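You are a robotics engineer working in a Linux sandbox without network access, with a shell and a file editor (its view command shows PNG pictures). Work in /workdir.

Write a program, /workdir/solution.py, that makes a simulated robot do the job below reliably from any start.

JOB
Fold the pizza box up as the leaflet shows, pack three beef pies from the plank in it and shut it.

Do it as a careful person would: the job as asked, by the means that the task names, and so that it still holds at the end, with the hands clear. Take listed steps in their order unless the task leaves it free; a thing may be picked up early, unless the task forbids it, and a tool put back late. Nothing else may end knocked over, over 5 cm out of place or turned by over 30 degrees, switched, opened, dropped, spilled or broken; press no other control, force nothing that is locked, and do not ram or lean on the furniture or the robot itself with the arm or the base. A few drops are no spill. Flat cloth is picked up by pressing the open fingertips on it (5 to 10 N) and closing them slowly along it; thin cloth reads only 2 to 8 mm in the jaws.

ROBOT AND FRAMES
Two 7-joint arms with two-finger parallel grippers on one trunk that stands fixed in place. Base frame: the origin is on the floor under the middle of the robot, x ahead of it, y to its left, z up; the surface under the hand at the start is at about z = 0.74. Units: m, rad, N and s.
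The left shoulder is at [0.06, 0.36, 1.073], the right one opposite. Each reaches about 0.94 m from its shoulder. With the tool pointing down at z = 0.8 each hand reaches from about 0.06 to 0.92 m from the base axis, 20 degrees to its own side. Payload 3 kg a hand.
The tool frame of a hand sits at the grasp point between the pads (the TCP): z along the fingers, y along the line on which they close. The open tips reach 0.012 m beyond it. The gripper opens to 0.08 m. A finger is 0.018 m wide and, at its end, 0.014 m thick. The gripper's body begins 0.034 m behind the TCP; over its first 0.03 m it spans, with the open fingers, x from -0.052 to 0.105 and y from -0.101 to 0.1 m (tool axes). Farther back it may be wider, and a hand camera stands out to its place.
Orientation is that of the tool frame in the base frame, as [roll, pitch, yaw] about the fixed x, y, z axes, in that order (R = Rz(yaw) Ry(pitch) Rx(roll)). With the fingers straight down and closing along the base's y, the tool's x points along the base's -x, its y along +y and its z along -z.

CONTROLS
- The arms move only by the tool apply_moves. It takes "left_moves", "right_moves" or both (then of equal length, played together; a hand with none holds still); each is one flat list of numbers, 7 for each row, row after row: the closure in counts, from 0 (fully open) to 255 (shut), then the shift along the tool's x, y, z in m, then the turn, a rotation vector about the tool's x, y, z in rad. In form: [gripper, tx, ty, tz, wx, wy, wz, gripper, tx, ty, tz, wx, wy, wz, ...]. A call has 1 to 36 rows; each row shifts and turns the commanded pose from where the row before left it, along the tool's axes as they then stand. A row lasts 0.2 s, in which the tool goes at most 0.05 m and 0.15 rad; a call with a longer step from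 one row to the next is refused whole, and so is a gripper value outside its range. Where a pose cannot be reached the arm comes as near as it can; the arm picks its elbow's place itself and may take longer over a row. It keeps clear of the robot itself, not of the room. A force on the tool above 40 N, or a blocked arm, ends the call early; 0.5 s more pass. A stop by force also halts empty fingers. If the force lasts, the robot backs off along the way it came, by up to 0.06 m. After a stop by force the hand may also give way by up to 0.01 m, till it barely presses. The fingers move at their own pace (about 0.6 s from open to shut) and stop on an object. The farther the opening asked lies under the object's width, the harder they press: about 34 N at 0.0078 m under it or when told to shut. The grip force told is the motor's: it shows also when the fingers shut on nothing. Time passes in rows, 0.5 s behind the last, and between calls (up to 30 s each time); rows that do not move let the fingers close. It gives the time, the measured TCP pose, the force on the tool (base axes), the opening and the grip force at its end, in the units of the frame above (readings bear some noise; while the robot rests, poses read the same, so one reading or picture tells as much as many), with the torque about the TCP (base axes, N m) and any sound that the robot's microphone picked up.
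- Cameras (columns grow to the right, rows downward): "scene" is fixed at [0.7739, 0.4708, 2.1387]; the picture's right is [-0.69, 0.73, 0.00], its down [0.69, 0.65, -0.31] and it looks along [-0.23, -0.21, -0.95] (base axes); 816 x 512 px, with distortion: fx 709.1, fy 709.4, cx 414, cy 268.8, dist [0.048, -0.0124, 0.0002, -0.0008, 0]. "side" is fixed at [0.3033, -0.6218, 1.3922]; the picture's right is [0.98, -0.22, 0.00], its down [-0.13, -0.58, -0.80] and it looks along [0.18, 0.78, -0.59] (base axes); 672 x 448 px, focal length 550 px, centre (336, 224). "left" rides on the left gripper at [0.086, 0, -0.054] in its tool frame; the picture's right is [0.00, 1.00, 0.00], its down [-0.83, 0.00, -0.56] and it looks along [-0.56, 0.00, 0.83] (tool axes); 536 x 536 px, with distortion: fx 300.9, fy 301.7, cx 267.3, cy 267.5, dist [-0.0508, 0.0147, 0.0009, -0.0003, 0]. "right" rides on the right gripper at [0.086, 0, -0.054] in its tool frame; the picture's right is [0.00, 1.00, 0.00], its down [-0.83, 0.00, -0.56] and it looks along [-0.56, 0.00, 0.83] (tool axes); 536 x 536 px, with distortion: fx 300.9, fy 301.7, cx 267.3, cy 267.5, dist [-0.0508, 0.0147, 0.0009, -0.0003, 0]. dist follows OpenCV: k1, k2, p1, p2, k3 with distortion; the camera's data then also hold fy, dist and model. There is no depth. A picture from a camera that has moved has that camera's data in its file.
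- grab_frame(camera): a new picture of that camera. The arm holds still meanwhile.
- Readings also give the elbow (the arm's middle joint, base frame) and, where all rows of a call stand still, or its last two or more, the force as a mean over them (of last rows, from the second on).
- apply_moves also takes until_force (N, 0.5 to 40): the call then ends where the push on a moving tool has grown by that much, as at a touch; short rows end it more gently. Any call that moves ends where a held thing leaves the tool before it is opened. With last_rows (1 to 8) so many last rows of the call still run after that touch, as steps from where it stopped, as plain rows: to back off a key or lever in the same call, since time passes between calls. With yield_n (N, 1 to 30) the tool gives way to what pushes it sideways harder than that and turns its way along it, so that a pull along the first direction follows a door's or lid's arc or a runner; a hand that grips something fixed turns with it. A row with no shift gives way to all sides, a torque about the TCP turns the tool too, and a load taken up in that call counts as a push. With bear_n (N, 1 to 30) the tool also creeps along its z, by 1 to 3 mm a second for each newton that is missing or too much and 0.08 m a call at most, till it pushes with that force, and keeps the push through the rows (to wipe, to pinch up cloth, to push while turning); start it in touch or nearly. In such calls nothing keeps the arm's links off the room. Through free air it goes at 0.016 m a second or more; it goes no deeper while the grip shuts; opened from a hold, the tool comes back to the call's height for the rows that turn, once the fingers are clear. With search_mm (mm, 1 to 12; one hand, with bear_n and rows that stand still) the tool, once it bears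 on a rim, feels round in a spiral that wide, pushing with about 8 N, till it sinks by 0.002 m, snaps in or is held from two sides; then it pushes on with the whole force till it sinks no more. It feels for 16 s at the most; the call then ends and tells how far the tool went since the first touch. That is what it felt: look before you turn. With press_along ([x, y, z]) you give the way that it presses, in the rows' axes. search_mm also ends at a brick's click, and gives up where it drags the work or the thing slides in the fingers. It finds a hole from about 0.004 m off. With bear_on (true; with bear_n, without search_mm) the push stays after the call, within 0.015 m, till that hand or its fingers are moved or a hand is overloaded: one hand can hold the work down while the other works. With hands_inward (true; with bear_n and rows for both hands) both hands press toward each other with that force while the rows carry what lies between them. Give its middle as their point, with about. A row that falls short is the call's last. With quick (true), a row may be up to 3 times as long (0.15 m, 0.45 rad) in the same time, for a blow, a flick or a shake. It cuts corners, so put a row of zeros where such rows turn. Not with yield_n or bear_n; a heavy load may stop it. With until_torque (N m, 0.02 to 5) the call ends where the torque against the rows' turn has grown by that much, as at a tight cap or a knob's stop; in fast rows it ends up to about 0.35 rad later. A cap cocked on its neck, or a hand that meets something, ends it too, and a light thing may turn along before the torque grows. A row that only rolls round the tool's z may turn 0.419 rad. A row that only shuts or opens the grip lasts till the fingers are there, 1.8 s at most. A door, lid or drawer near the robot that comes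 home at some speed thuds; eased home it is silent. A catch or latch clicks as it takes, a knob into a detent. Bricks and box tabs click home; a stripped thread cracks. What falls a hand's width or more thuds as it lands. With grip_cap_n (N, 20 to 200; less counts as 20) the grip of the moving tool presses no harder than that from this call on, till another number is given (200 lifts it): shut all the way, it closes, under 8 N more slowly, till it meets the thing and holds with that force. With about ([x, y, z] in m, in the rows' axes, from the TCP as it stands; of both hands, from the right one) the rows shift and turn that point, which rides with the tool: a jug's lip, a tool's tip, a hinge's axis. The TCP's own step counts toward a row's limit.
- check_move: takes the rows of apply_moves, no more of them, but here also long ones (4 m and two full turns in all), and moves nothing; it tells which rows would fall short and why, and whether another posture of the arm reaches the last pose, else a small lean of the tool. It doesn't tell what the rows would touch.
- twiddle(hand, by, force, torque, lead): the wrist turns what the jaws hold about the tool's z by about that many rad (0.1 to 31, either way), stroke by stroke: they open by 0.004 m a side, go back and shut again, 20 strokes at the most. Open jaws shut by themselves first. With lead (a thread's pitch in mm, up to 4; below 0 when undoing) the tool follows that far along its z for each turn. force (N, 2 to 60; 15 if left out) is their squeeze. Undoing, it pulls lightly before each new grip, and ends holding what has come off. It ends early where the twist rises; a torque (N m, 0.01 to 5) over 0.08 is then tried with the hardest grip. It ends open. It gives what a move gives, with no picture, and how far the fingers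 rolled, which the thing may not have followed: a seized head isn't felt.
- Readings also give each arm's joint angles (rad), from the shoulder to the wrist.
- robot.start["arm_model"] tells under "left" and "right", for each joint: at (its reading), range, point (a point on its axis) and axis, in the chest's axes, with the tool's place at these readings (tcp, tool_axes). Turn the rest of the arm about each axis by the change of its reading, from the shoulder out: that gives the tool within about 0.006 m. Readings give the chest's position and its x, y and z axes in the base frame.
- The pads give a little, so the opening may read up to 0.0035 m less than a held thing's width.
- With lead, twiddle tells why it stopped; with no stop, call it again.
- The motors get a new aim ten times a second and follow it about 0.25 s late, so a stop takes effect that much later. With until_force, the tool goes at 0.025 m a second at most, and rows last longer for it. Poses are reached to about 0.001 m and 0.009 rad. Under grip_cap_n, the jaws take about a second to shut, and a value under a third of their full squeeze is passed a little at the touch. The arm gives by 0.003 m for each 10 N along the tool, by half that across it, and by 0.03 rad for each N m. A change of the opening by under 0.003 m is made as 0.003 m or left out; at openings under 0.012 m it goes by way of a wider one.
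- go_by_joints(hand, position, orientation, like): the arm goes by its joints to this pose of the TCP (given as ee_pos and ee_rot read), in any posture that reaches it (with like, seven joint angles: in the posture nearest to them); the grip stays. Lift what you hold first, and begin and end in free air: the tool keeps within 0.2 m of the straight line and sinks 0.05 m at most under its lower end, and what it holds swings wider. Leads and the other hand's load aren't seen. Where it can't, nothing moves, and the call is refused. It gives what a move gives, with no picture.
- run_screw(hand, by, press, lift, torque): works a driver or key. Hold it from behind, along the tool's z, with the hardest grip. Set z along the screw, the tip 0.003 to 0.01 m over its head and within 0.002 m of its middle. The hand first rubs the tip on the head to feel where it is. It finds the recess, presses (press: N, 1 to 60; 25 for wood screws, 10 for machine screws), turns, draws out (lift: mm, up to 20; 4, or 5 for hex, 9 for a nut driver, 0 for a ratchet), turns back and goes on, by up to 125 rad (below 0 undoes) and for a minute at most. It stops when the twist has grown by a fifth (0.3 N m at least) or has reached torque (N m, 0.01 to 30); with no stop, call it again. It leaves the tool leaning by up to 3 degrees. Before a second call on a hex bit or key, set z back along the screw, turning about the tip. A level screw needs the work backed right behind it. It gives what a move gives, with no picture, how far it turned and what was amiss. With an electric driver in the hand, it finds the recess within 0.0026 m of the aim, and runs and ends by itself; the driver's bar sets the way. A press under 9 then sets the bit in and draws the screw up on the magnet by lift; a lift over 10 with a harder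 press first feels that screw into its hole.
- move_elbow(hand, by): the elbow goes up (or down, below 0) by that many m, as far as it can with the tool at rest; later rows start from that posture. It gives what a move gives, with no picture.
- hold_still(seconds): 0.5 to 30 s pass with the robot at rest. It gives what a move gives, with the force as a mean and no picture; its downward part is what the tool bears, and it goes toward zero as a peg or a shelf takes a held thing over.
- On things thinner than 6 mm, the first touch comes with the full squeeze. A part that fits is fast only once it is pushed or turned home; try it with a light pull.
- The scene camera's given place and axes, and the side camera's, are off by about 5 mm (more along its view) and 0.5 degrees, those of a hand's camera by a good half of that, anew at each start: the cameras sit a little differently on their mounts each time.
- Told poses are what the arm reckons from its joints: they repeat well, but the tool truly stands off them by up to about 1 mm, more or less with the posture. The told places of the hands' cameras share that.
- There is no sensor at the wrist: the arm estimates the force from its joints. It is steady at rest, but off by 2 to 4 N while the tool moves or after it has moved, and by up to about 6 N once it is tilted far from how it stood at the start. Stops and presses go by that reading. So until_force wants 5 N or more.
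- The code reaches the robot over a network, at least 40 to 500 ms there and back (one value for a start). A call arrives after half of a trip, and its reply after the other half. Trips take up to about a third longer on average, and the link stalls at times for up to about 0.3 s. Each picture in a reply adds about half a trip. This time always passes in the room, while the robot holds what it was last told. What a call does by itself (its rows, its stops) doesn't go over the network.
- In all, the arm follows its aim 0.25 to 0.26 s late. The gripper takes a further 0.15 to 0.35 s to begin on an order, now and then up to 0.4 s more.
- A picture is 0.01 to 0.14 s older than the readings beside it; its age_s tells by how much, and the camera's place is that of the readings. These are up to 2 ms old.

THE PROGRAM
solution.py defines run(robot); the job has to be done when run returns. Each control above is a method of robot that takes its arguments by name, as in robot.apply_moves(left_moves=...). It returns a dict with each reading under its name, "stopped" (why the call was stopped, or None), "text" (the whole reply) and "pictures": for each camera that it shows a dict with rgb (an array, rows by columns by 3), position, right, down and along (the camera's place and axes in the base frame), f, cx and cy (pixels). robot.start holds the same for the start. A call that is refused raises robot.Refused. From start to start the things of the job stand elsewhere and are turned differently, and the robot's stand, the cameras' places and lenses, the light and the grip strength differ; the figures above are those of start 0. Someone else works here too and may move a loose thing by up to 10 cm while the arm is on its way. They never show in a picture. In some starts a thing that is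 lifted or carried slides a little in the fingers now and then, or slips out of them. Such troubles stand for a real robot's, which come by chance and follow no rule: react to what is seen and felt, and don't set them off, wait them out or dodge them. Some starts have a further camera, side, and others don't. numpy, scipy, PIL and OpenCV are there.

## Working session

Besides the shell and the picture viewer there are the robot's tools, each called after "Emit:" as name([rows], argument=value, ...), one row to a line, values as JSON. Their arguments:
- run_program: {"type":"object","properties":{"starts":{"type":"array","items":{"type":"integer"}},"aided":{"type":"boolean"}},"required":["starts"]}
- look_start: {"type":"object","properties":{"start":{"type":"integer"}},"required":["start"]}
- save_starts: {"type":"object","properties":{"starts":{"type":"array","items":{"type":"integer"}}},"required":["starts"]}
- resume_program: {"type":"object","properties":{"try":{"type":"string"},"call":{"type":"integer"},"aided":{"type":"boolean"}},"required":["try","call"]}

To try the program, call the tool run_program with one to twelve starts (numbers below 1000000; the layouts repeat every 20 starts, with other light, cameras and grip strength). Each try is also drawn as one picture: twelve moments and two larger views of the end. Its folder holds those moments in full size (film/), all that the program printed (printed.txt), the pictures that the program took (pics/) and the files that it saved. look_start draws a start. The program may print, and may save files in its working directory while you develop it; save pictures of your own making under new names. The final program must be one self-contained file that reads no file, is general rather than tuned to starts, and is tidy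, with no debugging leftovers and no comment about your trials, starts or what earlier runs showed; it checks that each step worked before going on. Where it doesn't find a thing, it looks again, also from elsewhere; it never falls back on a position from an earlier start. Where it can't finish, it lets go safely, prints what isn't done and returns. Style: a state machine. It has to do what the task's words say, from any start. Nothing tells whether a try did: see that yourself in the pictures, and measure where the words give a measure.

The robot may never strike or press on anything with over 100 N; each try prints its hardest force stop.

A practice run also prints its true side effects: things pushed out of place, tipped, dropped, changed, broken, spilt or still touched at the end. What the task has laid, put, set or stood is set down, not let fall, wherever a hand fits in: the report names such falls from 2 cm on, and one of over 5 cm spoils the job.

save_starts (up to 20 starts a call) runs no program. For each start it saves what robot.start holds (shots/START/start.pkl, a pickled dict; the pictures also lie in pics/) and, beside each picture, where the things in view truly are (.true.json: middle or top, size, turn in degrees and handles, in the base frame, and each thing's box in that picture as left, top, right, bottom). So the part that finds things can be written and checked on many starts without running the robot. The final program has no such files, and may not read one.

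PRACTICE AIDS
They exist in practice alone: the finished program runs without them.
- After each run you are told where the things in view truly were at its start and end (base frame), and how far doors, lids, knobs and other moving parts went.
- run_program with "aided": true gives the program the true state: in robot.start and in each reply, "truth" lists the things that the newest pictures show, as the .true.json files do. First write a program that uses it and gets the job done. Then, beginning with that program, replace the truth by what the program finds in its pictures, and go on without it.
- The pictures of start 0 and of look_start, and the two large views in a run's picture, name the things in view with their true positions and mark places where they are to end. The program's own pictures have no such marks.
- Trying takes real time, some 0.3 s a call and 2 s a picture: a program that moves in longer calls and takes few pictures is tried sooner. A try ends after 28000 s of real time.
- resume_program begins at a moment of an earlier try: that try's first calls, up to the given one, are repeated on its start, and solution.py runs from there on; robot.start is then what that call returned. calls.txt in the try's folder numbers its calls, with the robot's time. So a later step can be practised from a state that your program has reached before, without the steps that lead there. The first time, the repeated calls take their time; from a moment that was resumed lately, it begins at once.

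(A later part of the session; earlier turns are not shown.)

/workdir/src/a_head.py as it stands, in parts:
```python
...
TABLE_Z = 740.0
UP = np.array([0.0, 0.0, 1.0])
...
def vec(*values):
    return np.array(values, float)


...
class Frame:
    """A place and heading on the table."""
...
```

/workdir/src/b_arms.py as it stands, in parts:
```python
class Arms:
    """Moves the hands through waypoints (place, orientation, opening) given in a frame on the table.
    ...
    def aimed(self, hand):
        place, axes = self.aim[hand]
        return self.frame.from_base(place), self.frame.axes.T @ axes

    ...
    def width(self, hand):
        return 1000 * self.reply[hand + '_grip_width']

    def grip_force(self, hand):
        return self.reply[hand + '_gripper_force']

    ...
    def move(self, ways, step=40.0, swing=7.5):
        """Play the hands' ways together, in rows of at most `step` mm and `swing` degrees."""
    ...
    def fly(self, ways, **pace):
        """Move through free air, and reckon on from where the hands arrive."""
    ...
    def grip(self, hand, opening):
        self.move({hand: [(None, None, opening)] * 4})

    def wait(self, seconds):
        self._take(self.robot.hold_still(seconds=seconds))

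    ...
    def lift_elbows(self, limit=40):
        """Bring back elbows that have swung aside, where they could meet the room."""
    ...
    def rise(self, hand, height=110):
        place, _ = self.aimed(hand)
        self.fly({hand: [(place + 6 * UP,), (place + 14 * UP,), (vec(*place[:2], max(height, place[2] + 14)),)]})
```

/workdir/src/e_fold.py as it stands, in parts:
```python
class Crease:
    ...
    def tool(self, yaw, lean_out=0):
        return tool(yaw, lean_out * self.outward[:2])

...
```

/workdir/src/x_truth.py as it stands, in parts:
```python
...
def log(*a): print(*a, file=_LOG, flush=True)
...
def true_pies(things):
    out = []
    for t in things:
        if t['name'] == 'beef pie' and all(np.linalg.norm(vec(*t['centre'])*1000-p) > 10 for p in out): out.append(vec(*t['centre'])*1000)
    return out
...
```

```bash
cd /workdir; cat src/e_fold.py
```

```text
class Crease:
    """A crease that lies on the table, with a flap of the given depth beyond it."""

    def __init__(self, hinge, outward, depth):
        self.hinge, self.outward, self.depth = vec(*hinge, 0), vec(*outward, 0), depth

    def tool(self, yaw, lean_out=0):
        return tool(yaw, lean_out * self.outward[:2])

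    def finger(self, out, height, axes):
        """The waypoint that puts the fingers' lower edge, on the side that faces the crease, at this spot."""
        edge = vec(-FINGER_HALF * np.sign((axes.T @ self.outward)[0]), 0, TIP)
        return self.hinge + out * self.outward + height * UP - axes @ edge, axes

    def push_spot(self, angle, lead, below_rim=11):
        """Where that edge pushes the flap when it stands at `angle`; `lead` is how far it aims into the card."""
        s, c, half = sin(angle), cos(angle), CARD / 2
        if angle < 90:
            drop = np.interp(angle, (20, 60), (8, below_rim))
            return self.depth * c + half * s - lead, max(2.0, half + self.depth * s - half * c - drop)
        reach = self.depth - below_rim
        return reach * c + (half - lead) * s, half + reach * s - (half - lead) * c


def lid_point(back, lid, along, off=0.0):
    """The point `along` the lid from its hinge and `off` its middle plane, inward, at these two crease angles."""
    def way(angle):
        return vec(0, -cos(angle), sin(angle))
    return vec(0, -WALL_HINGE, CARD / 2) + WALL_HEIGHT * way(back) + along * way(back + lid) + off * way(back + lid + 90)


def inner_wall_point(front, top, inner, along):
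    """(v, z) of a point on the inner wall's outer face."""
    def way(angle):
        return vec(cos(angle), sin(angle))
    heading = front + top + inner
    return (vec(WALL_HINGE, CARD / 2) + WALL_HEIGHT * way(front) + TOP_WIDTH * way(front + top)
            + along * way(heading) + CARD / 2 * way(heading - 90))


class Folder:
    """The hand movements that fold the card. Creases spring back by about half, so most are bent too far."""

    SKIM = 0.8      # height of a fingertip that is to catch the edge of flat card

    def __init__(self, arms):
        self.arms = arms

    def slide(self, goal):
        """Cage two opposite corners of the flat card between the fingertips and slide it to `goal`."""
        arms, here = self.arms, self.arms.frame
        side, yaw = (1, 53) if here.heading > -12 else (-1, 127)
        corner = Crease((-70.5 * side, -FLAP_HINGE - FLAP_DEPTH), (-0.6 * side, -0.8), 0)

        def cage(clear, height, frame=here):
            poses = {'left': (vec(side * (97.5 + 0.7 * clear), 166.5 + 0.7 * clear, TIP + height), tool(0), 0),
                     'right': corner.finger(clear - 13, height, corner.tool(yaw, -14)) + (36,)}
            return {hand: (here.from_base(frame.to_base(place)), here.axes.T @ frame.axes @ axes, opening)
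                    for hand, (place, axes, opening) in poses.items()}

        def through(*poses):
            return {hand: [pose[hand] for pose in poses] for hand in HANDS}

        arms.fly(through(cage(10, 100), cage(10, 9), cage(10, 4), cage(10, 4)))
        arms.move(through(cage(10, 0.5), cage(10, 0.5)), step=1)
        if max(arms.give(hand)[2] for hand in HANDS) > 1.8:
            raise Trouble('a finger came down on the card')
        arms.move(through(cage(10, 1.6), cage(4, 1.6), cage(0, 1.6)))
        travel = max(np.linalg.norm(cage(0, 0, goal)[hand][0] - cage(0, 0)[hand][0]) for hand in HANDS)
        try:
            for share in np.r_[np.arange(12, travel, 36) / travel, 1]:
                arms.trust_heights()
                frame = Frame(*(here.origin + share * (goal.origin - here.origin))[:2],
                              here.heading + share * (goal.heading - here.heading))
                arms.move(cage(0, 1.6, frame), step=6)
        finally:
            free = {hand: arms.aimed(hand)[0] + cage(10, 0.5, frame)[hand][0] - cage(0, 0, frame)[hand][0] for hand in HANDS}
            arms.fly({hand: [(place,), (place,), (place + 8 * UP,), (place + 50 * UP,)] for hand, place in free.items()})
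        arms.frame = goal

    def buckle(self, creases, squeeze, top):
        """Squeeze the flat card between both hands and lift its edges, so that both flaps start to fold."""
        arms = self.arms
        depth = next(iter(creases.values())).depth

        def finger(hand, out, height):      # leaning in puts the working edge lowest; later it would only crowd the wrists
            return creases[hand].finger(out, height, creases[hand].tool(0, np.interp(height, (6, 20), (-3, 0))))

        def through(spots):
            return {hand: [finger(hand, out, height + level[hand]) for out, height in spots(hand)] for hand in creases}

        def up_when_pushed(hand):
            return creases[hand].outward[0]

        level = arms.feel_table({hand: finger(hand, depth + 5, 0) + (40,) for hand in creases})
        arms.move(through(lambda hand: [(depth + 5, self.SKIM + 0.4)] * 2 + [
            (depth - inward, self.SKIM + rise - up_when_pushed(hand) * offset)
            for inward, rise, offset in ((-1, 0, 0), (1, 0, 0), (3, 0.2, 0.5), (4, 1.5, 1), (5, 3, 1))]))
        give = {hand: arms.give(hand) for hand in creases}
        out = {hand: give[hand] @ crease.outward for hand, crease in creases.items()}
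        mean_out = np.mean(list(out.values()))
        if not 2.5 < mean_out < 9.5:
            raise Trouble('the fingers did not meet both edges of the card')

        def arc(hand):
            for angle, share in ((5, .75), (7, .9), (10, 1), (10, 1), (13, 1), (13, 1), (17, 1), (21, .95),
                                 (21, .95), (26, .85), (33, .75), (top, .65)):
                scale = share * squeeze / mean_out
                radius = depth - 5 + out[hand] * (1 - scale)
                yield radius * cos(angle), self.SKIM + radius * sin(angle) - scale * give[hand][2]
            yield from ((depth * cos(top), depth * sin(top)), (depth * cos(25) + 3, depth * sin(25)), (depth + 8, 12))

        arms.move(through(arc))

    def lift_edge(self, hand, crease, yaw, top, bite=6.0):
        """Start a fold with one hand: press the finger against the card's edge and lift it by friction."""
        arms, depth, axes = self.arms, crease.depth, crease.tool(yaw, -4)

        def through(spots):
            return {hand: [crease.finger(out, height + level[hand], axes) for out, height in spots]}

        level = arms.feel_table({hand: crease.finger(depth + 5, 0, axes) + (20,)})
        arms.move(through([(depth + 5, self.SKIM + 0.4)] * 2 + [
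            (depth - inward, self.SKIM + rise) for inward, rise in ((-1, 0), (1, 0), (3, 0), (bite - 1, .5), (bite, 2.5))]))
        radius = depth - bite
        arms.move(through([(radius * cos(a), self.SKIM + radius * sin(a)) for a in np.linspace(7, top, 9)]
                          + [(depth * cos(top), depth * sin(top)),
                             (depth * cos(top - 15) + 3, depth * sin(top - 15)), (depth + 7, 13)]))

    @staticmethod
    def bend_way(crease, start, top, lead, axes_at, count=None):
        angles = np.linspace(start, top, count or int((top - start) / 8) + 2)
        return [crease.finger(*crease.push_spot(a, np.interp(a, (start, start + 14), (min(1, lead), lead))), axes_at(a))
                for a in angles]

    @staticmethod
    def release_way(crease, top, axes_at):
        rest = 0.6 * top - 4
        angles = np.arange(top, rest - 25, -15)
        way = [crease.finger(*crease.push_spot(a, -3), axes_at(a)) for a in angles]
        return way + [(way[-1][0] + 6 * crease.outward,)]

    def fold_sides(self, angle):
        """Bend both side walls far over at once; pushing at the same height, the hands back each other."""
        arms, top, sign = self.arms, 136, {'left': 1, 'right': -1}
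        creases = {hand: Crease((s * SIDE_HINGE, 0), (s, 0), SIDE_DEPTH) for hand, s in sign.items()}
        stands = {hand: min(75, angle[SIDE[s] + ' side']) for hand, s in sign.items()}
        self.line_up(sign, 0)
        if min(stands.values()) < 10:
            self.buckle(creases, 11.7, 40)
            stands = {hand: max(a, 14) for hand, a in stands.items()}

        def axes_at(hand, a):
            return creases[hand].tool(0, np.interp(a, (80, 125), (0, 25 if hand == 'left' else 16)))

        arms.fly({hand: crease.finger(SIDE_DEPTH + 7, crease.push_spot(stands[hand], 0)[1], tool(0)) + (40,)
                  for hand, crease in creases.items()})
        self.bend_pair(creases, stands, top, 3, axes_at)
        arms.wait(7)
        arms.fly({hand: self.release_way(crease, top, partial(axes_at, hand)) for hand, crease in creases.items()})
        self.fall_out()

    def bend_pair(self, creases, stands, top, lead, axes_at):
        """Bend two facing flaps to `top` at one pace, and make sure on the way that each finger has its flap."""
        arms, midway = self.arms, max(55, max(stands.values()) + 10)
        arms.move({hand: self.bend_way(crease, stands[hand], midway, lead, partial(axes_at, hand), 7)
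                   for hand, crease in creases.items()})
        if sum(arms.give(hand) @ crease.outward for hand, crease in creases.items()) < 1.5:
            raise Trouble('a flap has not come up')
        arms.move({hand: [crease.finger(*crease.push_spot(a, lead), axes_at(hand, a))
                          for a in np.linspace(midway, top, int((top - midway) / 6) + 2)[1:]]
                   for hand, crease in creases.items()})

    def line_up(self, sign, v, height=120):
        """Bring one hand behind the other, each over its side of the card."""
        self.arms.fly({hand: [(vec(side * out, v + shift * (1 if hand == 'left' else -1), z), tool(0))
                              for out, shift, z in ((90, 130, height + 40), (140, 70, height + 20), (150, 20, height))]
                       for hand, side in sign.items()})

    def in_line(self):
        left, right = (self.arms.aimed(hand)[0] for hand in HANDS)
        return abs(left[1] - right[1]) < 160 < abs(left[0] - right[0])

    def fall_out(self, height=110):
        """Draw the hands back from the card, lift them and bring them side by side again."""
        places = {hand: self.arms.aimed(hand)[0] for hand in HANDS}
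        ways = {}
        for hand, (u, v, z) in places.items():
            u = 152 * np.sign(2 * u - sum(place[0] for place in places.values()))
            aside, top = (1 if hand == 'left' else -1), max(height, z + 15)
            ways[hand] = [(vec(u, v, z + 15), tool(0)), (vec(u, v, top),), (vec(u * 0.92, v + 70 * aside, top + 20),),
                          (vec(u * 0.5, min(v + 130 * aside, 150), top + 30),)]
        self.arms.fly(ways)
        self.arms.lift_elbows()

    def fold_ears(self, end, sides):
        """Sweep the ears at one end inward, far over, while the other hand holds the card down at the other end.

        The finger rises with the ear, which hangs on a leaning wall; held low, the ear would snag on the floor.
        """
        arms, top = self.arms, 160
        hand, holder = ('left', 'right') if end > 0 else ('right', 'left')
        arms.fly({hand: (vec(0, end * 190, 140), tool(0), 0), holder: (vec(0, -end * 175, 140), tool(end * 90), 80)})
        arms.press(holder, 0, -end * 175, tool(end * 90), 80, 9)
        for side in sides:
            axes = tool(0, (6 * side, 0))
            hinge = vec(side * 93, end * EAR_HINGE, 16) - axes @ (0, 0, TIP)

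            def spot(angle, clear=0):
                along = vec(-side * sin(angle), end * cos(angle), 0)
                normal = vec(side * cos(angle), end * sin(angle), 0)
                radius = np.interp(angle, (0, 20, 45, 70, 90, 115, 150), (56, 58, 54, 48, 46, 46, 44))
                beside = CARD / 2 + 9 * abs(normal[0]) + 16 * abs(normal[1]) + clear
                return hinge + radius * along + beside * normal + 8 * sin(angle) * UP

            arms.fly({hand: [(vec(*spot(0, 16)[:2], 90), axes), (spot(0, 16),)]})
            arms.move({hand: [(spot(a),) for a in np.linspace(0, top, 16)]})
            arms.wait(4)
            arms.fly({hand: [(spot(a),) for a in np.linspace(top, 70, 6)] + [(vec(*spot(70)[:2], 90),)]})
        arms.fly({hand: (vec(0, end * 190, 120), tool(0))})
        arms.rise(holder)

    def raise_front(self, angle):
        """Curl the front panels up, from their free edge inward."""
        arms = self.arms
        arms.fly({'left': (vec(0, 210, 140), tool(-90), 20), 'right': (vec(0, -90, 140), tool(0), 20)})
        arms.press('right', 0, -72, tool(0, (8, 0)), 20, 9)
        wall = Crease((0, WALL_HINGE), (0, 1), 86)
        inner = Crease((0, WALL_HINGE + WALL_HEIGHT + TOP_WIDTH), (0, 1), INNER_DEPTH)
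        axes, start = wall.tool(-90, -4), angle['front'] + angle['top'] + angle['inner']
        if start < 9:
            self.lift_edge('left', Crease((0, 147), (0, 1), 49), -90, 50, bite=5.5)

        def spot(angle):
            return wall.finger(wall.depth * cos(angle), CARD / 2 + wall.depth * sin(angle) - 13, axes)

        arms.fly({'left': [wall.finger(106, 15, axes), wall.finger(102.5, 2.5, axes)]})
        arms.move({'left': self.bend_way(inner, np.clip(start, 12, 30), 55, 3, lambda a: axes)
                   + [spot(a) for a in np.arange(34, 101, 6)]})
        arms.wait(3)
        arms.fly({'left': [spot(a) for a in np.arange(90, 40, -12)] + [(vec(0, 190, 120),)]})
        arms.rise('right')

    def roll_front(self, angle):
        """Roll the inner wall over the front ears, and end with the fingers astride the double wall.

        A fingertip runs over the narrow top strip, for both its creases have to bend alike. The right hand
        bears on the back ears meanwhile: that holds the box and sets the side walls upright.
        """
        arms = self.arms

        def on_ears(height, opening):
            return vec(0, -EAR_HINGE, height + TIP), tool(90), opening

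        def leading(v, height):
            return vec(0, v + FINGER_THICK + 11.5, height + TIP), tool(0), 23

        def trailing(v, height, lean, opening):
            axes = tool(0, (0, lean))
            return vec(0, v, height) - axes @ (0, opening / 2, TIP), axes, opening

        arms.fly({'left': (vec(0, 215, 140), tool(0), 23), 'right': on_ears(125, 80)})
        arms.fly({'right': [on_ears(100, 80), on_ears(54, 80)]})
        arms.move({'right': [on_ears(*spot) for spot in ((47, 80), (44, 74), (41, 68), (38, 62), (34, 62), (31, 62))
                             for _ in range(3)]})
        if arms.give('right')[2] < 4:
            raise Trouble('the holding hand did not come down on the back ears')
        now = vec(angle['front'], angle['top'], angle['inner'])
        if now[1] + now[2] < 72:
            way = [inner_wall_point(*(now + k * vec(90 - now[0], 12, 12)), 12) for k in np.linspace(0, 1, 6)]
            arms.fly({'left': [leading(way[0][0] + 30, 110), leading(way[0][0] + 22, way[0][1] - 3)]})
            way += [(80, 59), (76, 55.5), (72, 50), (72, 50), (65, 50), (65, 50), (70, 50), (70, 50)]
            arms.move({'left': [leading(*spot) for spot in way]}, step=6)
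            arms.move({'left': [leading(*spot) for spot in ((70, 42), (68, 36), (66, 30), (62, 20), (61, 9))]}, step=3)
        else:       # rolled before and sprung back: the outer finger sets the wall upright, the inner one presses it in
            clear = WALL_HINGE + WALL_HEIGHT * cos(now[0]) + 12
            arms.fly({'left': [trailing(clear, 100, 27, 64), trailing(clear, 33, 27, 64)]})
            arms.move({'left': [trailing(*spot) for spot in (
                (98, 37, 27, 64), (98, 37, 27, 52), (98, 37, 27, 42), (98, 37, 27, 34), (98, 37, 27, 32), (98, 35, 18, 30),
                (98, 32, 9, 28), (98, 28, 0, 26), (98, 20, 0, 24), (98, 9, 0, 23))]}, step=4, swing=3)
        arms.rise('right')

    def straddle_front(self):
        self.arms.fly({'left': [(vec(0, EAR_HINGE, 120), tool(0), 60), (vec(0, EAR_HINGE - 5, 30),)]})

    def seat_tabs(self, count):
        """Pinch the double wall lightly and press it down with the palm until so many tabs have clicked home."""
        arms, goal = self.arms, self.arms.clicks + count

        def astride(height, opening, lean=0):
            axes = tool(0, (0, lean))
            return vec(0, EAR_HINGE, height) - axes @ (0, 0, TIP), axes, opening

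        for squeeze in (8, 8, 4):
            if arms.clicks < goal:      # the tabs drag on the floor; rocking the hand lifts the inner wall past it
                arms.move({'left': [astride(13, 22, -5)] * 2 + [astride(13, squeeze, -5)] * 5
                           + [astride(13, squeeze, lean) for lean in (-2, 1, 4, 4, 2, 0, 0)]})
            for height in (3, -1, -4):
                if arms.clicks < goal and arms.width('left') < 13:
                    arms.move({'left': [astride(height, squeeze)] * 3}, step=5)
        arms.move({'left': [astride(14, opening) for opening in (14, 14, 30, 30, 70, 70, 70)]})
        arms.fly({'left': (vec(0, EAR_HINGE, 120),)})

    def drag_tray(self, goal):
        """Take the tray by its double wall and slide it to `goal`."""
        arms = self.arms
        arms.fly({'left': [(vec(0, EAR_HINGE, 120), tool(0), 34), (vec(0, EAR_HINGE, 70),)]})
        arms.move({'left': (vec(0, EAR_HINGE, 36),)}, step=8)
        arms.grip('left', 4)
        if not 6 < arms.width('left') < 13:
            raise Trouble('the front wall is not between the fingers')
        arms.frame = goal
        try:
            arms.move({'left': (vec(0, EAR_HINGE, 36), tool(0))}, step=8, swing=1.5)
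        finally:
            arms.grip('left', 34)
        arms.rise('left', 120)

    def fold_wings(self, angle):
        """Fold both wings just upright: their spring against the side walls is what keeps the lid shut."""
        arms, v = self.arms, -245
        sign = {'left': -1, 'right': 1}
        creases = {hand: Crease((s * WING_HINGE, v), (s, 0), WING_DEPTH) for hand, s in sign.items()}
        stands = {hand: angle[SIDE[s] + ' wing'] for hand, s in sign.items()}
        self.line_up(sign, v)
        if min(stands.values()) < 10:
            self.buckle(creases, 13.7, 45)
            stands = {hand: max(a, 15) for hand, a in stands.items()}
        arms.fly({hand: crease.finger(WING_DEPTH + 6, crease.push_spot(stands[hand], 0)[1], tool(0)) + (40,)
                  for hand, crease in creases.items()})
        self.bend_pair(creases, stands, 88, 4, lambda hand, a: tool(0))
        arms.fly({hand: [crease.finger(*spot, tool(0)) for spot in ((3, 27), (12, 24), (24, 20), (WING_DEPTH + 6, 20))]
                  for hand, crease in creases.items()})
        self.fall_out()

    def fold_flap(self, start):
        """Bend the flap right over, so that it rests a little past upright and slips in behind the front wall."""
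        arms, top = self.arms, 168
        crease = Crease((0, -FLAP_HINGE), (0, -1), FLAP_DEPTH)
        arms.fly({'left': (vec(0, -120, 150), tool(-90), 80), 'right': (vec(0, -380, 140), tool(90), 20)})
        arms.press('left', 0, -180, tool(-90, (0, 6)), 80, 9)
        if start < 10:
            self.lift_edge('right', crease, 90, 48)
            start = 16
        axes = crease.tool(90, 6)
        out, height = crease.push_spot(start, 1)
        arms.fly({'right': [crease.finger(FLAP_DEPTH + 6, height + 1, axes), crease.finger(out + 3, height, axes)]})
        arms.move({'right': self.bend_way(crease, start, top, 3, lambda a: axes)})
        arms.wait(6)
        arms.fly({'right': self.release_way(crease, top, lambda a: axes)})
        arms.rise('right', 120)
        arms.rise('left', 140)

    def hold_tray(self):
        """Bear on the tray near its front, with the wrist well clear of where the lid will swing."""
        axes = tool(-90, (0, 11))
        self.arms.fly({'left': [(vec(0, 46, 150), tool(-90), 80), (vec(0, 46, 90), axes)]})
        self.arms.lift_elbows(15)
        self.arms.press('left', 0, 46, axes, 80, 6, hover=80)

    def start_lid(self, flap):
        """Take the lid by its flap and lift it until it no longer falls back flat."""
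        arms, top = self.arms, 52

        def pinch(angle, flex=0.0):
            heading = angle + min(flap, 100) - flex
            return lid_point(angle, 0, LID_LENGTH) + 24 * vec(0, -cos(heading), sin(heading)), tool(0, (0, heading - 90))

        arms.fly({'right': (vec(0, -322, 120), tool(0), 36)})
        self.hold_tray()
        arms.fly({'right': [(pinch(0)[0] + (0, 5, 45), pinch(0)[1]), pinch(0)]})
        arms.grip('right', 0)
        if not 1 < arms.width('right') < 6:
            raise Trouble('the flap is not between the fingers')
        arms.move({'right': [pinch(a, min(a / 2, 8)) for a in np.linspace(3, top, 13)]})
        arms.wait(3)
        arms.move({'right': [pinch(a, 8 * (a - 24) / (top - 24)) for a in np.linspace(top, 24, 6)]})
        arms.grip('right', 36)
        place, axes = arms.aimed('right')
        arms.fly({'right': [(place - 45 * axes[:, 2],), (vec(0, -320, 190), tool(0))]})
        arms.rise('left', 140)

    def raise_lid(self, start):
        """Push the lid up from behind until the back wall stands."""
        arms, lean, top = self.arms, 20, 92
        axes = tool(90, (0, -lean))

        def behind(angle, clear=0.0):
            inset = np.interp(angle, (10, 45), (11, 22))
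            on_face = angle < 90 - lean
            bend = np.interp(angle, (20, 40), (0, 8)) + max(0, angle - 90)
            touch = lid_point(min(angle, 90), bend, LID_LENGTH - (0 if on_face else inset), -CARD / 2)
            return touch - (0, clear, 0) - axes @ (-FINGER_HALF, 0, TIP - (inset if on_face else 0)), axes, 0

        first = behind(start - 1, 14)[0]
        arms.fly({'right': (vec(0, first[1] - 30, first[2] + 110), axes, 0)})
        self.hold_tray()
        arms.fly({'right': [(first + (0, -20, 0),), (first,)]})
        arms.move({'right': [behind(a) for a in np.linspace(start, top, 20)]})
        arms.wait(6)
        arms.fly({'right': [behind(a, 4) for a in np.linspace(top, 40, 7)]})
        arms.fly({'right': [(arms.aimed('right')[0] + (0, -50, 20),), (vec(0, -340, 270), tool(30))]})
        arms.rise('left', 140)

    def shut_lid(self, angle):
        """Hold both wings in with one corner of a fingertip each, and swing the lid down between the side walls.

        The tray is drawn forward all the way: its drag on the table is what sets the back wall upright.
        """
        arms, along, off, end = self.arms, 150, 24, 166
        sign = {'left': -1, 'right': 1}
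        back, start = angle['back'], angle['back'] + angle['lid']
        wings = {hand: min(85, angle[SIDE[s] + ' wing']) for hand, s in sign.items()}
        held = {hand: 83 - 0.4 * min(25, wing - min(wings.values())) for hand, wing in wings.items()}
        first = min(start, 80)      # lower down, a wing may lie outside its wall

        def beside(hand, out, slope, wing=90, above=0.0):
            side, axes = sign[hand], tool(15 * sign[hand], (14 * sign[hand], 0))
            corner = axes @ (side * FINGER_HALF, FINGER_THICK, TIP)
            wall = np.interp(slope, (40, 80, 100, 115, 125), (34, 66, 78, 86, 90))
            wall = back if slope == start else max(wall, min(back, slope))
            drag = np.interp(slope, (max(60, first), 130, end), (0, 42, 50)) * (slope != start)
            point = lid_point(wall, slope - wall, along, off - WING_DEPTH * (1 - sin(wing)))
            return point + (side * out, drag, above) - corner, axes, 0

        def rim(wing):
            return WING_HINGE + CARD / 2 + WING_DEPTH * cos(wing)

        self.line_up(sign, beside('left', 0, start)[0][1], 240)
        arms.fly({hand: [beside(hand, 138, start, above=60), beside(hand, rim(wing) + 8, start, wing)]
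                  for hand, wing in wings.items()})
        arms.move({hand: [beside(hand, rim(w) - 3 - 3 * k / 8, start, w) for k, w in enumerate(np.linspace(wing, 90, 9))]
                   + [beside(hand, held[hand], start)] for hand, wing in wings.items()})
        if sum(arms.give(hand)[0] * side for hand, side in sign.items()) < 1.5:
            raise Trouble('the fingers do not hold both wings')
        arms.move({hand: [beside(hand, held[hand], s) for s in np.linspace(first, end, 37)[1:]] for hand in HANDS}, step=20)
        arms.move({hand: [beside(hand, out, end) for out in (86, 90, 96, 104, 115)] for hand in HANDS})
        self.fall_out(130)

    def press_lid(self):
        arms = self.arms
        arms.fly({'left': [(vec(0, 60, 170), tool(0), 40), (vec(0, 60, 115),)]})
        arms.move({'left': (vec(0, 60, 59.5),)}, step=4)
        arms.wait(4)
        arms.rise('left', 150)
```

```bash
cd /workdir; ls runs | tail -8; for s in 22 30 28; do echo == $s; grep -E "pack|pies" runs/088_start$s/trace.txt | cut -c1-170; done
```

```text
086_start11
087_start11
088_start21
088_start22
088_start28
088_start30
088_start31
088_start35
== 22
492 view/find_pies l[90 361 258] e[-0.2 0.5 -2.1] F[-1 -1 1] w80 g0 r[20 -230 280] e[-0.1 0.1 0.5] F[-2 0 -1] w80 g0 elb -7 -5 y348 
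   pies [641. 602. 766.] true [641. 607. 766.] [544. 626. 766.] [446. 621. 766.]
   pies [641. 602. 766.] true [641. 607. 766.] [544. 626. 766.] [446. 621. 766.]
507 hover_over_pie/pack l[144 619 127] e[-0.3 -0.9 -2.7] F[-1 -1 0] w76 g0 elb -34 -1 y416 
   pies [548. 625. 766.] [641. 607. 766.] true [641. 607. 766.] [544. 626. 766.] [446. 621. 766.]
508 pack/attempt l[144 623 53] e[-0 -1.3 -0.7] F[-0 1 -0] w76 g0 elb -37 -1 y427 
510 pack/attempt l[144 624 30] e[-0.4 -0.1 0.3] F[-1 -1 2] w76 g0 elb -37 -1 y431 
512 grip/pack l[144 624 30] e[-0.5 0 0.3] F[-1 -1 2] w47 g3 elb -37 -1 y431 
518 pack/attempt l[36 23 26] e[-0.3 -0.6 4.9] F[-1 0 -1] w47 g3 elb -15 -1 y195 
520 grip/pack l[36 23 26] e[-0.2 -0.6 4.9] F[-1 0 -0] w64 g0 elb -15 -1 y195 
522 rise/pack l[36 25 124] e[-0.5 0.5 3.9] F[-1 -0 -1] w64 g0 elb -13 -1 y227 
   pies [537.   7. 766.] [548. 625. 766.] true [537.   6. 757.] [544. 626. 766.] [446. 621. 766.]
538 hover_over_pie/pack l[51 642 126] e[-0.1 -1.2 -3.8] F[-1 -0 -0] w76 g0 elb -49 -1 y404 
   pies [544. 625. 766.] [455. 621. 766.] [537.   7. 766.] true [537.   6. 757.] [544. 626. 766.] [446. 621. 766.]
540 pack/attempt l[47 643 54] e[-0.3 -0.3 0.4] F[-1 -0 1] w76 g0 elb -59 -1 y415 
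542 pack/attempt l[47 643 30] e[-0.6 -0.3 -0.3] F[-1 -0 1] w76 g0 elb -64 -1 y417 
544 grip/pack l[47 643 30] e[-0.5 -0.3 -0.1] F[-1 -0 1] w46 g0 elb -64 -1 y417 
   pies [537.   7. 766.] [544. 625. 766.] [455. 621. 766.] true [537.   6. 757.] [610. 627. 766.] [446. 621. 766.]
564 hover_over_pie/pack l[-43 640 130] e[-1 0.4 -0.5] F[-1 -2 0] w76 g0 elb -35 -1 y402 
   pies [447. 621. 766.] [612. 625. 766.] [537.   7. 766.] true [537.   6. 757.] [610. 627. 766.] [446. 621. 766.]
566 pack/attempt l[-51 638 54] e[-1.6 -0.9 0.4] F[-2 -0 0] w76 g0 elb -61 -1 y411 
567 pack/attempt l[-49 639 29] e[0.5 0 -0.7] F[-1 -1 0] w76 g0 elb -63 -1 y420 
570 grip/pack l[-49 639 30] e[0.5 0.1 -0.5] F[-1 -1 1] w47 g4 elb -63 -1 y420 
576 pack/attempt l[-35 24 22] e[1 -0.4 0.8] F[-1 1 -0] w47 g4 elb -41 -1 y174 
578 grip/pack l[-35 24 22] e[0.9 -0.3 0.9] F[-1 1 0] w64 g0 elb -41 -1 y174 
580 rise/pack l[-35 25 122] e[1.2 0.7 1.5] F[-1 -1 -1] w64 g0 elb -30 -1 y222 
   pies [537.   7. 766.] [464.   7. 766.] [612. 625. 766.] true [537.   6. 757.] [464.   6. 757.] [610. 627. 766.]
595 hover_over_pie/pack l[115 643 127] e[-0.8 0.3 -2.8] F[-2 -1 1] w76 g0 elb -83 -1 y379 
   pies [609. 627. 766.] [537.   7. 766.] [464.   7. 766.] true [537.   6. 757.] [464.   6. 757.] [610. 627. 766.]
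598 pack/attempt l[113 645 54] e[-0.1 0.6 0 ] F[-1 -1 1] w76 g0 elb -68 -1 y407 
599 pack/attempt l[112 644 30] e[-0.2 -0.2 0.3] F[-0 -0 0] w76 g0 elb -68 -1 y411 
602 grip/pack l[113 645 30] e[0.2 0.5 0.2] F[-0 -0 1] w46 g2 elb -69 -1 y411 
602 grip/pack l[113 645 30] e[0.2 0.5 0.2] F[-0 -0 1] w46 g2 elb -69 -1 y411 
610 pack/attempt l[0 -39 24] e[0 -1.5 2.6] F[-2 -1 6] w47 g4 elb 6 -1 y184 
610 pack/attempt l[0 -39 24] e[0 -1.5 2.6] F[-2 -1 6] w47 g4 elb 6 -1 y184 
612 grip/pack l[-0 -39 22] e[-0.5 -0.9 0.6] F[-1 -1 1] w64 g0 elb 6 -1 y183 
613 rise/pack l[-1 -38 120] e[-0.8 -0.3 0.3] F[-0 -1 -0] w64 g0 elb 7 -1 y217 
   pies [537.   7. 766.] [500. -55. 766.] [464.   7. 766.] true [537.   6. 757.] [464.   6. 757.] [500. -59. 757.]
== 30
526 hover_over_pie/pack l[70 494 131] e[1.6 0.6 1 ] F[1 -2 0] w76 g0 elb -68 -2 y329 
   pies [581. 499. 766.] [678. 503. 766.] [499. 518. 766.] true [680. 505. 766.] [581. 499. 766.] [484. 517. 766.]
529 hover_over_pie/pack l[68 519 131] e[-0.1 0.1 0.6] F[0 -1 -2] w76 g0 elb -46 -2 y360 
   pies [581. 499. 766.] [677. 504. 766.] [497. 518. 766.] true [680. 505. 766.] [581. 499. 766.] [484. 517. 766.]
532 pack/attempt l[68 520 55] e[0.1 -0 0.7] F[-0 -1 -1] w76 g0 elb -58 -2 y360 
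534 pack/attempt l[69 520 30] e[0.4 0.3 -0.1] F[1 -1 -1] w76 g0 elb -59 -2 y363 
538 grip/pack l[69 520 30] e[0.3 0.3 -0.3] F[1 -1 -1] w46 g0 elb -59 -2 y363 
538 grip/pack l[69 520 30] e[0.3 0.3 -0.3] F[1 -1 -1] w46 g0 elb -59 -2 y363 
   pies [581. 499. 766.] [677. 504. 766.] [497. 518. 766.] true [680. 505. 766.] [581. 499. 766.] [484. 517. 766.]
557 hover_over_pie/pack l[67 519 131] e[-1.5 -0.2 1.1] F[0 -0 0] w76 g0 elb -44 -3 y361 
   pies [581. 500. 766.] [677. 504. 766.] [495. 518. 766.] true [680. 505. 766.] [581. 499. 766.] [484. 517. 766.]
561 pack/attempt l[68 520 54] e[-0.3 -0.2 -0.2] F[0 -0 -2] w76 g0 elb -57 -3 y361 
562 pack/attempt l[69 520 31] e[0.1 0.5 1.1] F[-0 0 -1] w76 g0 elb -58 -3 y363 
566 grip/pack l[69 520 30] e[0.1 0.4 -0.1] F[-0 -0 -2] w46 g1 elb -59 -3 y363 
566 grip/pack l[69 520 30] e[0.1 0.4 -0.1] F[-0 -0 -2] w46 g1 elb -59 -3 y363 
   pies [581. 500. 766.] [677. 504. 766.] [495. 518. 766.] true [680. 505. 766.] [581. 500. 766.] [484. 517. 766.]
586 hover_over_pie/pack l[68 522 130] e[-0.9 1.4 -0.4] F[-0 -1 -1] w76 g0 elb -45 -3 y361 
   pies [581. 501. 766.] [677. 504. 766.] [497. 518. 766.] true [680. 505. 766.] [581. 500. 766.] [484. 517. 766.]
590 pack/attempt l[68 521 54] e[-0.7 0 -0.3] F[-0 -1 -1] w76 g0 elb -58 -3 y361 
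591 pack/attempt l[69 521 30] e[0.7 -0.2 0.3] F[0 -1 -1] w76 g0 elb -59 -3 y363 
594 grip/pack l[68 521 30] e[-0.3 0 0.2] F[1 -0 -1] w46 g2 elb -58 -3 y364 
594 grip/pack l[68 521 30] e[-0.3 0 0.2] F[1 -0 -1] w46 g2 elb -58 -3 y364 
600 pack/attempt l[37 24 21] e[0.6 -0.1 -0.2] F[1 -0 -1] w46 g2 elb -44 -3 y170 
602 grip/pack l[37 24 21] e[0.6 0 -0.2] F[1 -0 -2] w64 g0 elb -44 -3 y170 
604 rise/pack l[36 24 120] e[0 0.3 -0.2] F[1 -1 -2] w64 g0 elb -37 -3 y204 
   pies [542.   6. 766.] [677. 504. 766.] [497. 518. 766.] true [543.   4. 757.] [680. 505. 766.] [484. 517. 766.]
618 hover_over_pie/pack l[165 526 131] e[1.2 0.6 1.4] F[-0 -2 -1] w76 g0 elb -70 -2 y344 
   pies [679. 505. 766.] [542.   6. 766.] [497. 518. 766.] true [543.   4. 757.] [680. 505. 766.] [484. 517. 766.]
622 pack/attempt l[167 525 55] e[0.6 -1.1 1.4] F[-0 -1 0] w76 g0 elb -54 -2 y366 
623 pack/attempt l[166 526 29] e[-0.5 0.1 -0.7] F[0 -1 -1] w76 g0 elb -54 -2 y369 
626 grip/pack l[166 527 30] e[-0.4 0.2 -0.5] F[1 -1 -1] w46 g1 elb -54 -2 y369 
626 grip/pack l[166 527 30] e[-0.4 0.2 -0.5] F[1 -1 -1] w46 g1 elb -54 -2 y369 
632 pack/attempt l[-36 24 21] e[-0.3 -0.4 0.1] F[1 -0 -1] w46 g2 elb -32 -2 y180 
634 grip/pack l[-36 24 21] e[-0.4 -0.2 0.1] F[1 -0 -1] w64 g0 elb -32 -2 y180 
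636 rise/pack l[-37 24 119] e[-0.5 0.2 -0.6] F[0 -1 -1] w64 g0 elb -29 -2 y222 
   pies [542.   6. 766.] [472.   7. 766.] [497. 518. 766.] true [543.   4. 757.] [471.   5. 757.] [484. 517. 766.]
650 hover_over_pie/pack l[-17 537 130] e[-0.3 -0.1 0.1] F[2 -2 -2] w76 g0 elb -38 -3 y366 
   pies [485. 518. 766.] [542.   6. 766.] [472.   7. 766.] true [543.   4. 757.] [471.   5. 757.] [484. 517. 766.]
652 pack/attempt l[-28 537 54] e[0.3 0 -0.3] F[0 -0 -0] w76 g0 elb -69 -2 y357 
654 pack/attempt l[-28 537 30] e[-0.2 -0 -0.2] F[2 -0 -0] w76 g0 elb -73 -2 y360 
657 grip/pack l[-28 537 30] e[-0.1 -0.1 -0.2] F[2 -0 -0] w46 g2 elb -73 -2 y360 
657 grip/pack l[-28 537 30] e[-0.1 -0.1 -0.2] F[2 -0 -0] w46 g2 elb -73 -2 y360 
664 pack/attempt l[-1 -38 21] e[-0.8 -0.5 0 ] F[1 -0 -2] w46 g1 elb -15 -2 y168 
666 grip/pack l[-1 -38 21] e[-0.8 -0.5 -0.4] F[1 -0 -1] w64 g0 elb -15 -2 y168 
668 rise/pack l[-1 -38 120] e[-1.1 0.1 0.2] F[2 -2 -2] w64 g0 elb -12 -2 y202 
   pies [542.   6. 766.] [505. -53. 766.] [473.   7. 766.] true [543.   4. 757.] [471.   5. 757.] [505. -57. 757.]
== 28
498 hover_over_pie/pack l[120 320 130] e[-0.8 0.2 0.1] F[-2 -2 -2] w76 g0 elb -5 46 y329 
   pies [567. 281. 766.] [538. 361. 766.] [475. 446. 766.] true [529. 370. 766.] [566. 278. 766.] [472. 450. 766.]
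501 pack/attempt l[122 328 53] e[-0.5 -0.7 -0.6] F[-3 -2 -0] w76 g0 elb -13 46 y315 
503 pack/attempt l[123 328 30] e[0.7 -0.2 -0.1] F[-3 -2 -0] w76 g0 elb -13 46 y313 
505 grip/pack l[123 328 30] e[0.7 0 0.1] F[-3 -2 0] w47 g3 elb -13 46 y313 
510 pack/attempt l[37 24 22] e[1.4 -0.2 1 ] F[-1 -0 -1] w47 g3 elb -33 46 y169 
512 grip/pack l[38 24 22] e[1.5 -0.1 1 ] F[-2 -0 -1] w64 g0 elb -33 46 y169 
514 rise/pack l[37 25 120] e[0.6 0.6 0.4] F[-3 -0 -1] w64 g0 elb -27 46 y210 
   pies [481. -21. 766.] [538. 361. 766.] [475. 446. 766.] true [481. -23. 757.] [472. 450. 766.] [529. 370. 766.]
528 hover_over_pie/pack l[92 409 130] e[-0.5 0.2 0.1] F[-3 -1 1] w76 g0 elb -26 46 y334 
   pies [531. 372. 766.] [483. 447. 766.] [481. -21. 766.] true [481. -23. 757.] [472. 450. 766.] [529. 370. 766.]
532 pack/attempt l[86 419 54] e[0.1 -0.3 0.1] F[-4 -2 0] w76 g0 elb -53 46 y312 
533 pack/attempt l[86 419 30] e[-0.3 -0 -0.4] F[-2 -1 0] w76 g0 elb -55 46 y310 
535 grip/pack l[86 419 30] e[-0.3 -0.2 -0.2] F[-2 -1 0] w46 g0 elb -55 46 y310 
   pies [481. -21. 766.] [559. 290. 766.] [531. 372. 766.] [483. 447. 766.] true [481. -23. 757.] [472. 450. 766.] [562. 306. 766.]
555 hover_over_pie/pack l[114 339 129] e[-0.6 0.9 -0.7] F[-1 -1 -0] w76 g0 elb -25 45 y315 
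   pies [564. 307. 766.] [481. -21. 766.] [531. 372. 766.] [483. 447. 766.] true [481. -23. 757.] [472. 450. 766.] [562. 306. 766.]
558 pack/attempt l[120 354 54] e[0.6 -0.7 0.1] F[-3 -1 0] w76 g0 elb -44 45 y295 
560 pack/attempt l[119 355 30] e[-0.4 0 -0.5] F[-2 -2 -0] w76 g0 elb -44 45 y293 
562 grip/pack l[119 355 30] e[-0.4 0 -0.3] F[-2 -2 -0] w47 g4 elb -44 45 y293 
567 pack/attempt l[-35 23 22] e[0.8 -0.5 1 ] F[-3 -1 -1] w47 g4 elb -62 45 y151 
569 grip/pack l[-35 23 22] e[0.7 -0.5 1 ] F[-3 -2 0] w64 g0 elb -62 45 y151 
571 rise/pack l[-36 24 121] e[-0.1 -0.3 1.1] F[-2 -1 -1] w64 g0 elb -47 45 y209 
   pies [481. -21. 766.] [407. -21. 766.] [531. 372. 766.] [483. 447. 766.] true [481. -23. 757.] [407. -23. 757.] [472. 450. 766.]
586 hover_over_pie/pack l[86 420 130] e[0.2 0.6 0.3] F[-2 -2 1] w76 g0 elb -48 45 y315 
   pies [475. 451. 766.] [481. -21. 766.] [407. -21. 766.] true [481. -23. 757.] [407. -23. 757.] [472. 450. 766.]
592 hover_over_pie/pack l[30 497 130] e[0.8 -0.9 0.1] F[-3 -5 1] w76 g0 elb -19 44 y361 
   pies [473. 452. 766.] [481. -21. 766.] [407. -21. 766.] true [481. -23. 757.] [407. -23. 757.] [472. 450. 766.]
STOP 595 pack/attempt l[28 497 105] e[0 0 0] F[-1 -2 -0] w76 g0 elb -58 44 y328 
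621 hover_over_pie/pack l[27 496 130] e[-0.3 -2.5 -0.2] F[-3 -14 -2] w76 g0 elb -11 -3 y369 
   pies [473. 452. 766.] [481. -18. 766.] [409. -17. 766.] true [481. -23. 757.] [407. -23. 757.] [472. 450. 766.]
STOP 623 pack/attempt l[30 498 109] e[0 0 0] F[-3 -7 2] w76 g0 elb -41 -3 y344 
```

```bash
cd /workdir; cat dev/y1.py; cat dev/mk2.sh; cat dev/last.sh; for s in 9 0 3; do cat runs/079_start$s/log.txt 2>/dev/null| cut -c1-200 | head -20; done; ls runs/088_start30; cat runs/088_start30/printed.txt; tail -15 runs/088_start30/log.txt
```

```text
def run(robot):
    arms = Arms(robot); arms.frame = Frame(0,0,0)
    P = sorted(true_pies(robot.start['truth']), key=lambda p: p[1]); key = round(P[0][0])
    log('pies', *P)
    k = [441, 0].index(441) if abs(key-441) < 3 else 1 if abs(key-628) < 3 else 2
    W = [(49,48,47),(46,45,43),(49,47,45)][k]; H = [4,4,1][k]
    arms.fly({'right': (vec(450,-250,250), tool(0))})
    for p, w in zip(P, W):
        pie = p - (0,0,TABLE_Z); hold = pie + H*UP
        arms.fly({'left': [(vec(*arms.aimed('left')[0][:2], 160),), (vec(*pie[:2],130), tool(0), 76)]}); arms.lift_elbows()
        arms.fly({'left': [(vec(*pie[:2],90),), (hold+24*UP,)]}); arms.move({'left': (hold,)}, step=10)
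        out = []
        arms.grip('left', 58); out.append((arms.width('left'), arms.grip_force('left')))
        arms.grip('left', w); out.append((arms.width('left'), arms.grip_force('left')))
        for i in range(3): arms.wait(.5); out.append((arms.width('left'), arms.grip_force('left')))
        arms.move({'left': [(hold+10*UP,), (hold+50*UP,), (hold+50*UP+(60,0,0),), (hold+50*UP,)]}, step=30); out.append((arms.width('left'), arms.grip_force('left')))
        r = robot.grab_frame(camera='left'); T = [t for t in r['truth'] if t['name']=='beef pie' and np.linalg.norm(vec(*t['centre'][:2])*1000-p[:2]) < 30]
        arms.wait(3); out.append((arms.width('left'), arms.grip_force('left')))
        arms.move({'left': [(hold+10*UP,), (hold,)]}, step=30); arms.grip('left', 70); arms.rise('left', 120)
        log(w, H, ' '.join('%.1f/%.1f'%o for o in out), [{k: t[k] for k in t if k not in ('box','name')} for t in T])
#!/bin/bash
# dev build: the program plus logs; "final" builds the program alone
cd /workdir; python - "$1" <<'PY'
import sys
parts = [open('src/%s.py' % n).read().strip('\n') for n in 'a_head b_arms c_model d_eyes e_fold f_job'.split()]
if sys.argv[1] != 'final': parts += [open('src/x_truth.py').read()] + ([open(sys.argv[1]).read()] if sys.argv[1] else [])
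open('solution.py', 'w').write('\n\n\n'.join(parts) + '\n')
PY
python -m py_compile solution.py
#!/bin/bash
# prints the logs of the newest batch of runs
n=$(ls /workdir/runs | sort -V | tail -1 | cut -d_ -f1); date
for d in $(ls -d /workdir/runs/${n}_* | sort -V); do echo "== $d"; cut -c1-${1:-250} $d/log.txt | tail -${2:-200}; tail -4 $d/printed.txt | cut -c1-200; done
pies [441. 310. 766.] [537. 335. 766.] [635. 337. 766.]
49 4 58.0/0.1 48.9/0.7 49.3/1.6 49.3/1.0 49.3/1.5 49.3/1.7 49.3/1.3 [{'centre': [0.441, 0.31, 0.816], 'size': [0.056, 0.056, 0.028], 'yaw': 99.0, 'tilt': 0, 'foot_top_z': [0.802, 0.83]}]
48 4 58.4/0.1 46.8/3.1 46.8/3.1 46.8/3.3 46.8/2.7 46.8/3.4 46.8/3.3 [{'centre': [0.537, 0.335, 0.816], 'size': [0.056, 0.056, 0.028], 'yaw': 138.0, 'tilt': 0, 'foot_top_z': [0.802, 0.83]}]
47 4 58.0/0.0 48.1/3.1 48.1/2.7 48.1/2.9 48.1/2.8 48.1/3.5 48.1/2.6 [{'centre': [0.635, 0.337, 0.816], 'size': [0.056, 0.056, 0.028], 'yaw': 178.0, 'tilt': 0, 'foot_top_z': [0.802, 0.83]}]
pies [628. 427. 766.] [568. 506. 766.] [491. 568. 766.]
46 4 58.0/0.0 47.0/3.9 47.0/3.5 47.0/3.9 47.0/4.2 47.0/3.9 47.0/4.0 [{'centre': [0.627, 0.426, 0.816], 'size': [0.056, 0.056, 0.028], 'yaw': 124.0, 'tilt': 0, 'foot_top_z': [0.802, 0.83]}]
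45 4 58.1/0.0 46.3/5.0 46.3/4.5 46.3/4.0 46.3/4.4 46.3/4.3 46.3/4.2 [{'centre': [0.569, 0.506, 0.816], 'size': [0.056, 0.056, 0.028], 'yaw': 84.0, 'tilt': 0, 'foot_top_z': [0.802, 0.83]}]
43 4 58.2/0.0 44.7/4.8 44.7/5.2 44.8/4.9 44.8/5.0 44.8/4.6 44.8/4.5 [{'centre': [0.492, 0.568, 0.816], 'size': [0.056, 0.056, 0.028], 'yaw': 45.0, 'tilt': 0, 'foot_top_z': [0.801, 0.83]}]
pies [589. 344. 766.] [492. 359. 766.] [401. 397. 766.]
49 1 58.1/0.1 49.6/1.5 49.6/1.7 49.6/2.1 49.6/1.9 49.6/1.2 49.6/1.5 [{'centre': [0.59, 0.343, 0.815], 'size': [0.056, 0.056, 0.028], 'yaw': -105.0, 'tilt': 0, 'foot_top_z': [0.801, 0.829]}]
47 1 57.7/0.2 47.4/2.8 47.4/1.5 47.7/2.2 47.7/2.2 47.7/2.2 47.7/1.8 [{'centre': [0.492, 0.359, 0.817], 'size': [0.056, 0.056, 0.028], 'yaw': -66.0, 'tilt': 0, 'foot_top_z': [0.802, 0.831]}]
45 1 57.7/0.0 46.2/6.0 45.9/4.9 45.9/5.7 45.9/5.5 45.9/4.9 45.9/5.5 [{'centre': [0.401, 0.397, 0.815], 'size': [0.056, 0.056, 0.028], 'yaw': -25.0, 'tilt': 0, 'foot_top_z': [0.801, 0.829]}]
calls.txt
data.pkl
film
film.png
log.txt
pics
printed.txt
solution.py
trace.txt
While packing the pies: the fingers did not meet the pie
While packing the pies: the fingers did not meet the pie
The box is folded, packed and shut.
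roll          t=347 box 498 -20 -0.1 front=90 top=80 inner=99 fS=89 fFe=90 nS=89 nFe=90
wings         t=384 box 501 -20 -0.7 fW=44 nW=42
flap          t=435 box 505 -20 -0.9 flap=104
lid_off_table t=475 box 506 -20 -0.9 back=12 lid=-3
lid_up        t=519 box 507 -19 -0.7 back=34 lid=8 flap=108 !TRUE [-0.1  0.2 -0.4] flap=102
  TROUBLE the fingers did not meet the pie
pack          t=551 box 506 -19 -0.7 flap=106
  TROUBLE the fingers did not meet the pie
pack          t=580 box 507 -20 -0.7 flap=105
pack          t=612 box 506 -19 -0.7 
pack          t=644 box 507 -20 -0.7 flap=104
pack          t=675 box 507 -19 -0.7 
shut          t=708 box 506 25 -2.7 back=92 lid=74 fW=88 fBe=84 nW=88 nBe=85
shut          t=718 box 506 26 -2.6 flap=104 !TRUE [-0.2 -0.5 -0.2] fBe=92
press         t=741 box 505 25 -2.5 lid=87 !TRUE [ 0.1 -0.2  0.1] fBe=92 lid=90
```

```bash
cd /workdir; cat > dev/y1.py <<'EOF'
def run(robot):
    arms = Arms(robot); arms.frame = Frame(0,0,0)
    P = sorted(true_pies(robot.start['truth']), key=lambda p: p[1])
    log('pies', *P)
    arms.fly({'right': (vec(450,-250,250), tool(0))})
    for p, seq in zip(P, [(58,52,48),(58,54,50,46.5),(56,47)]):
        pie = p - (0,0,TABLE_Z); hold = pie + 4*UP
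        arms.fly({'left': [(vec(*arms.aimed('left')[0][:2], 160),), (vec(*pie[:2],130), tool(0), 76)]}); arms.lift_elbows()
        arms.fly({'left': [(vec(*pie[:2],90),), (hold+24*UP,)]}); arms.move({'left': (hold,)}, step=10)
        out = []
        for w in seq:
            arms.grip('left', w); out.append((arms.width('left'), arms.grip_force('left')))
        arms.wait(.5); out.append((arms.width('left'), arms.grip_force('left')))
        arms.move({'left': [(hold+10*UP,), (hold+35*UP,), (hold+35*UP+(60,0,0),), (hold+35*UP,)]}, step=30); out.append((arms.width('left'), arms.grip_force('left')))
        r = robot.grab_frame(camera='left'); T = [t for t in r['truth'] if t['name']=='beef pie' and np.linalg.norm(vec(*t['centre'][:2])*1000-p[:2]) < 30]
        arms.move({'left': [(hold+10*UP,), (hold,)]}, step=30); arms.grip('left', 70); arms.rise('left', 120)
        log(seq, ' '.join('%.1f/%.1f'%o for o in out), [{k: t[k] for k in t if k not in ('box','name','foot_top_z')} for t in T])
EOF
dev/mk2.sh dev/y1.py; grep -i -B1 -A3 "left the tool" runs/088_start30/calls.txt | head -20
```

```text
(no output)
```

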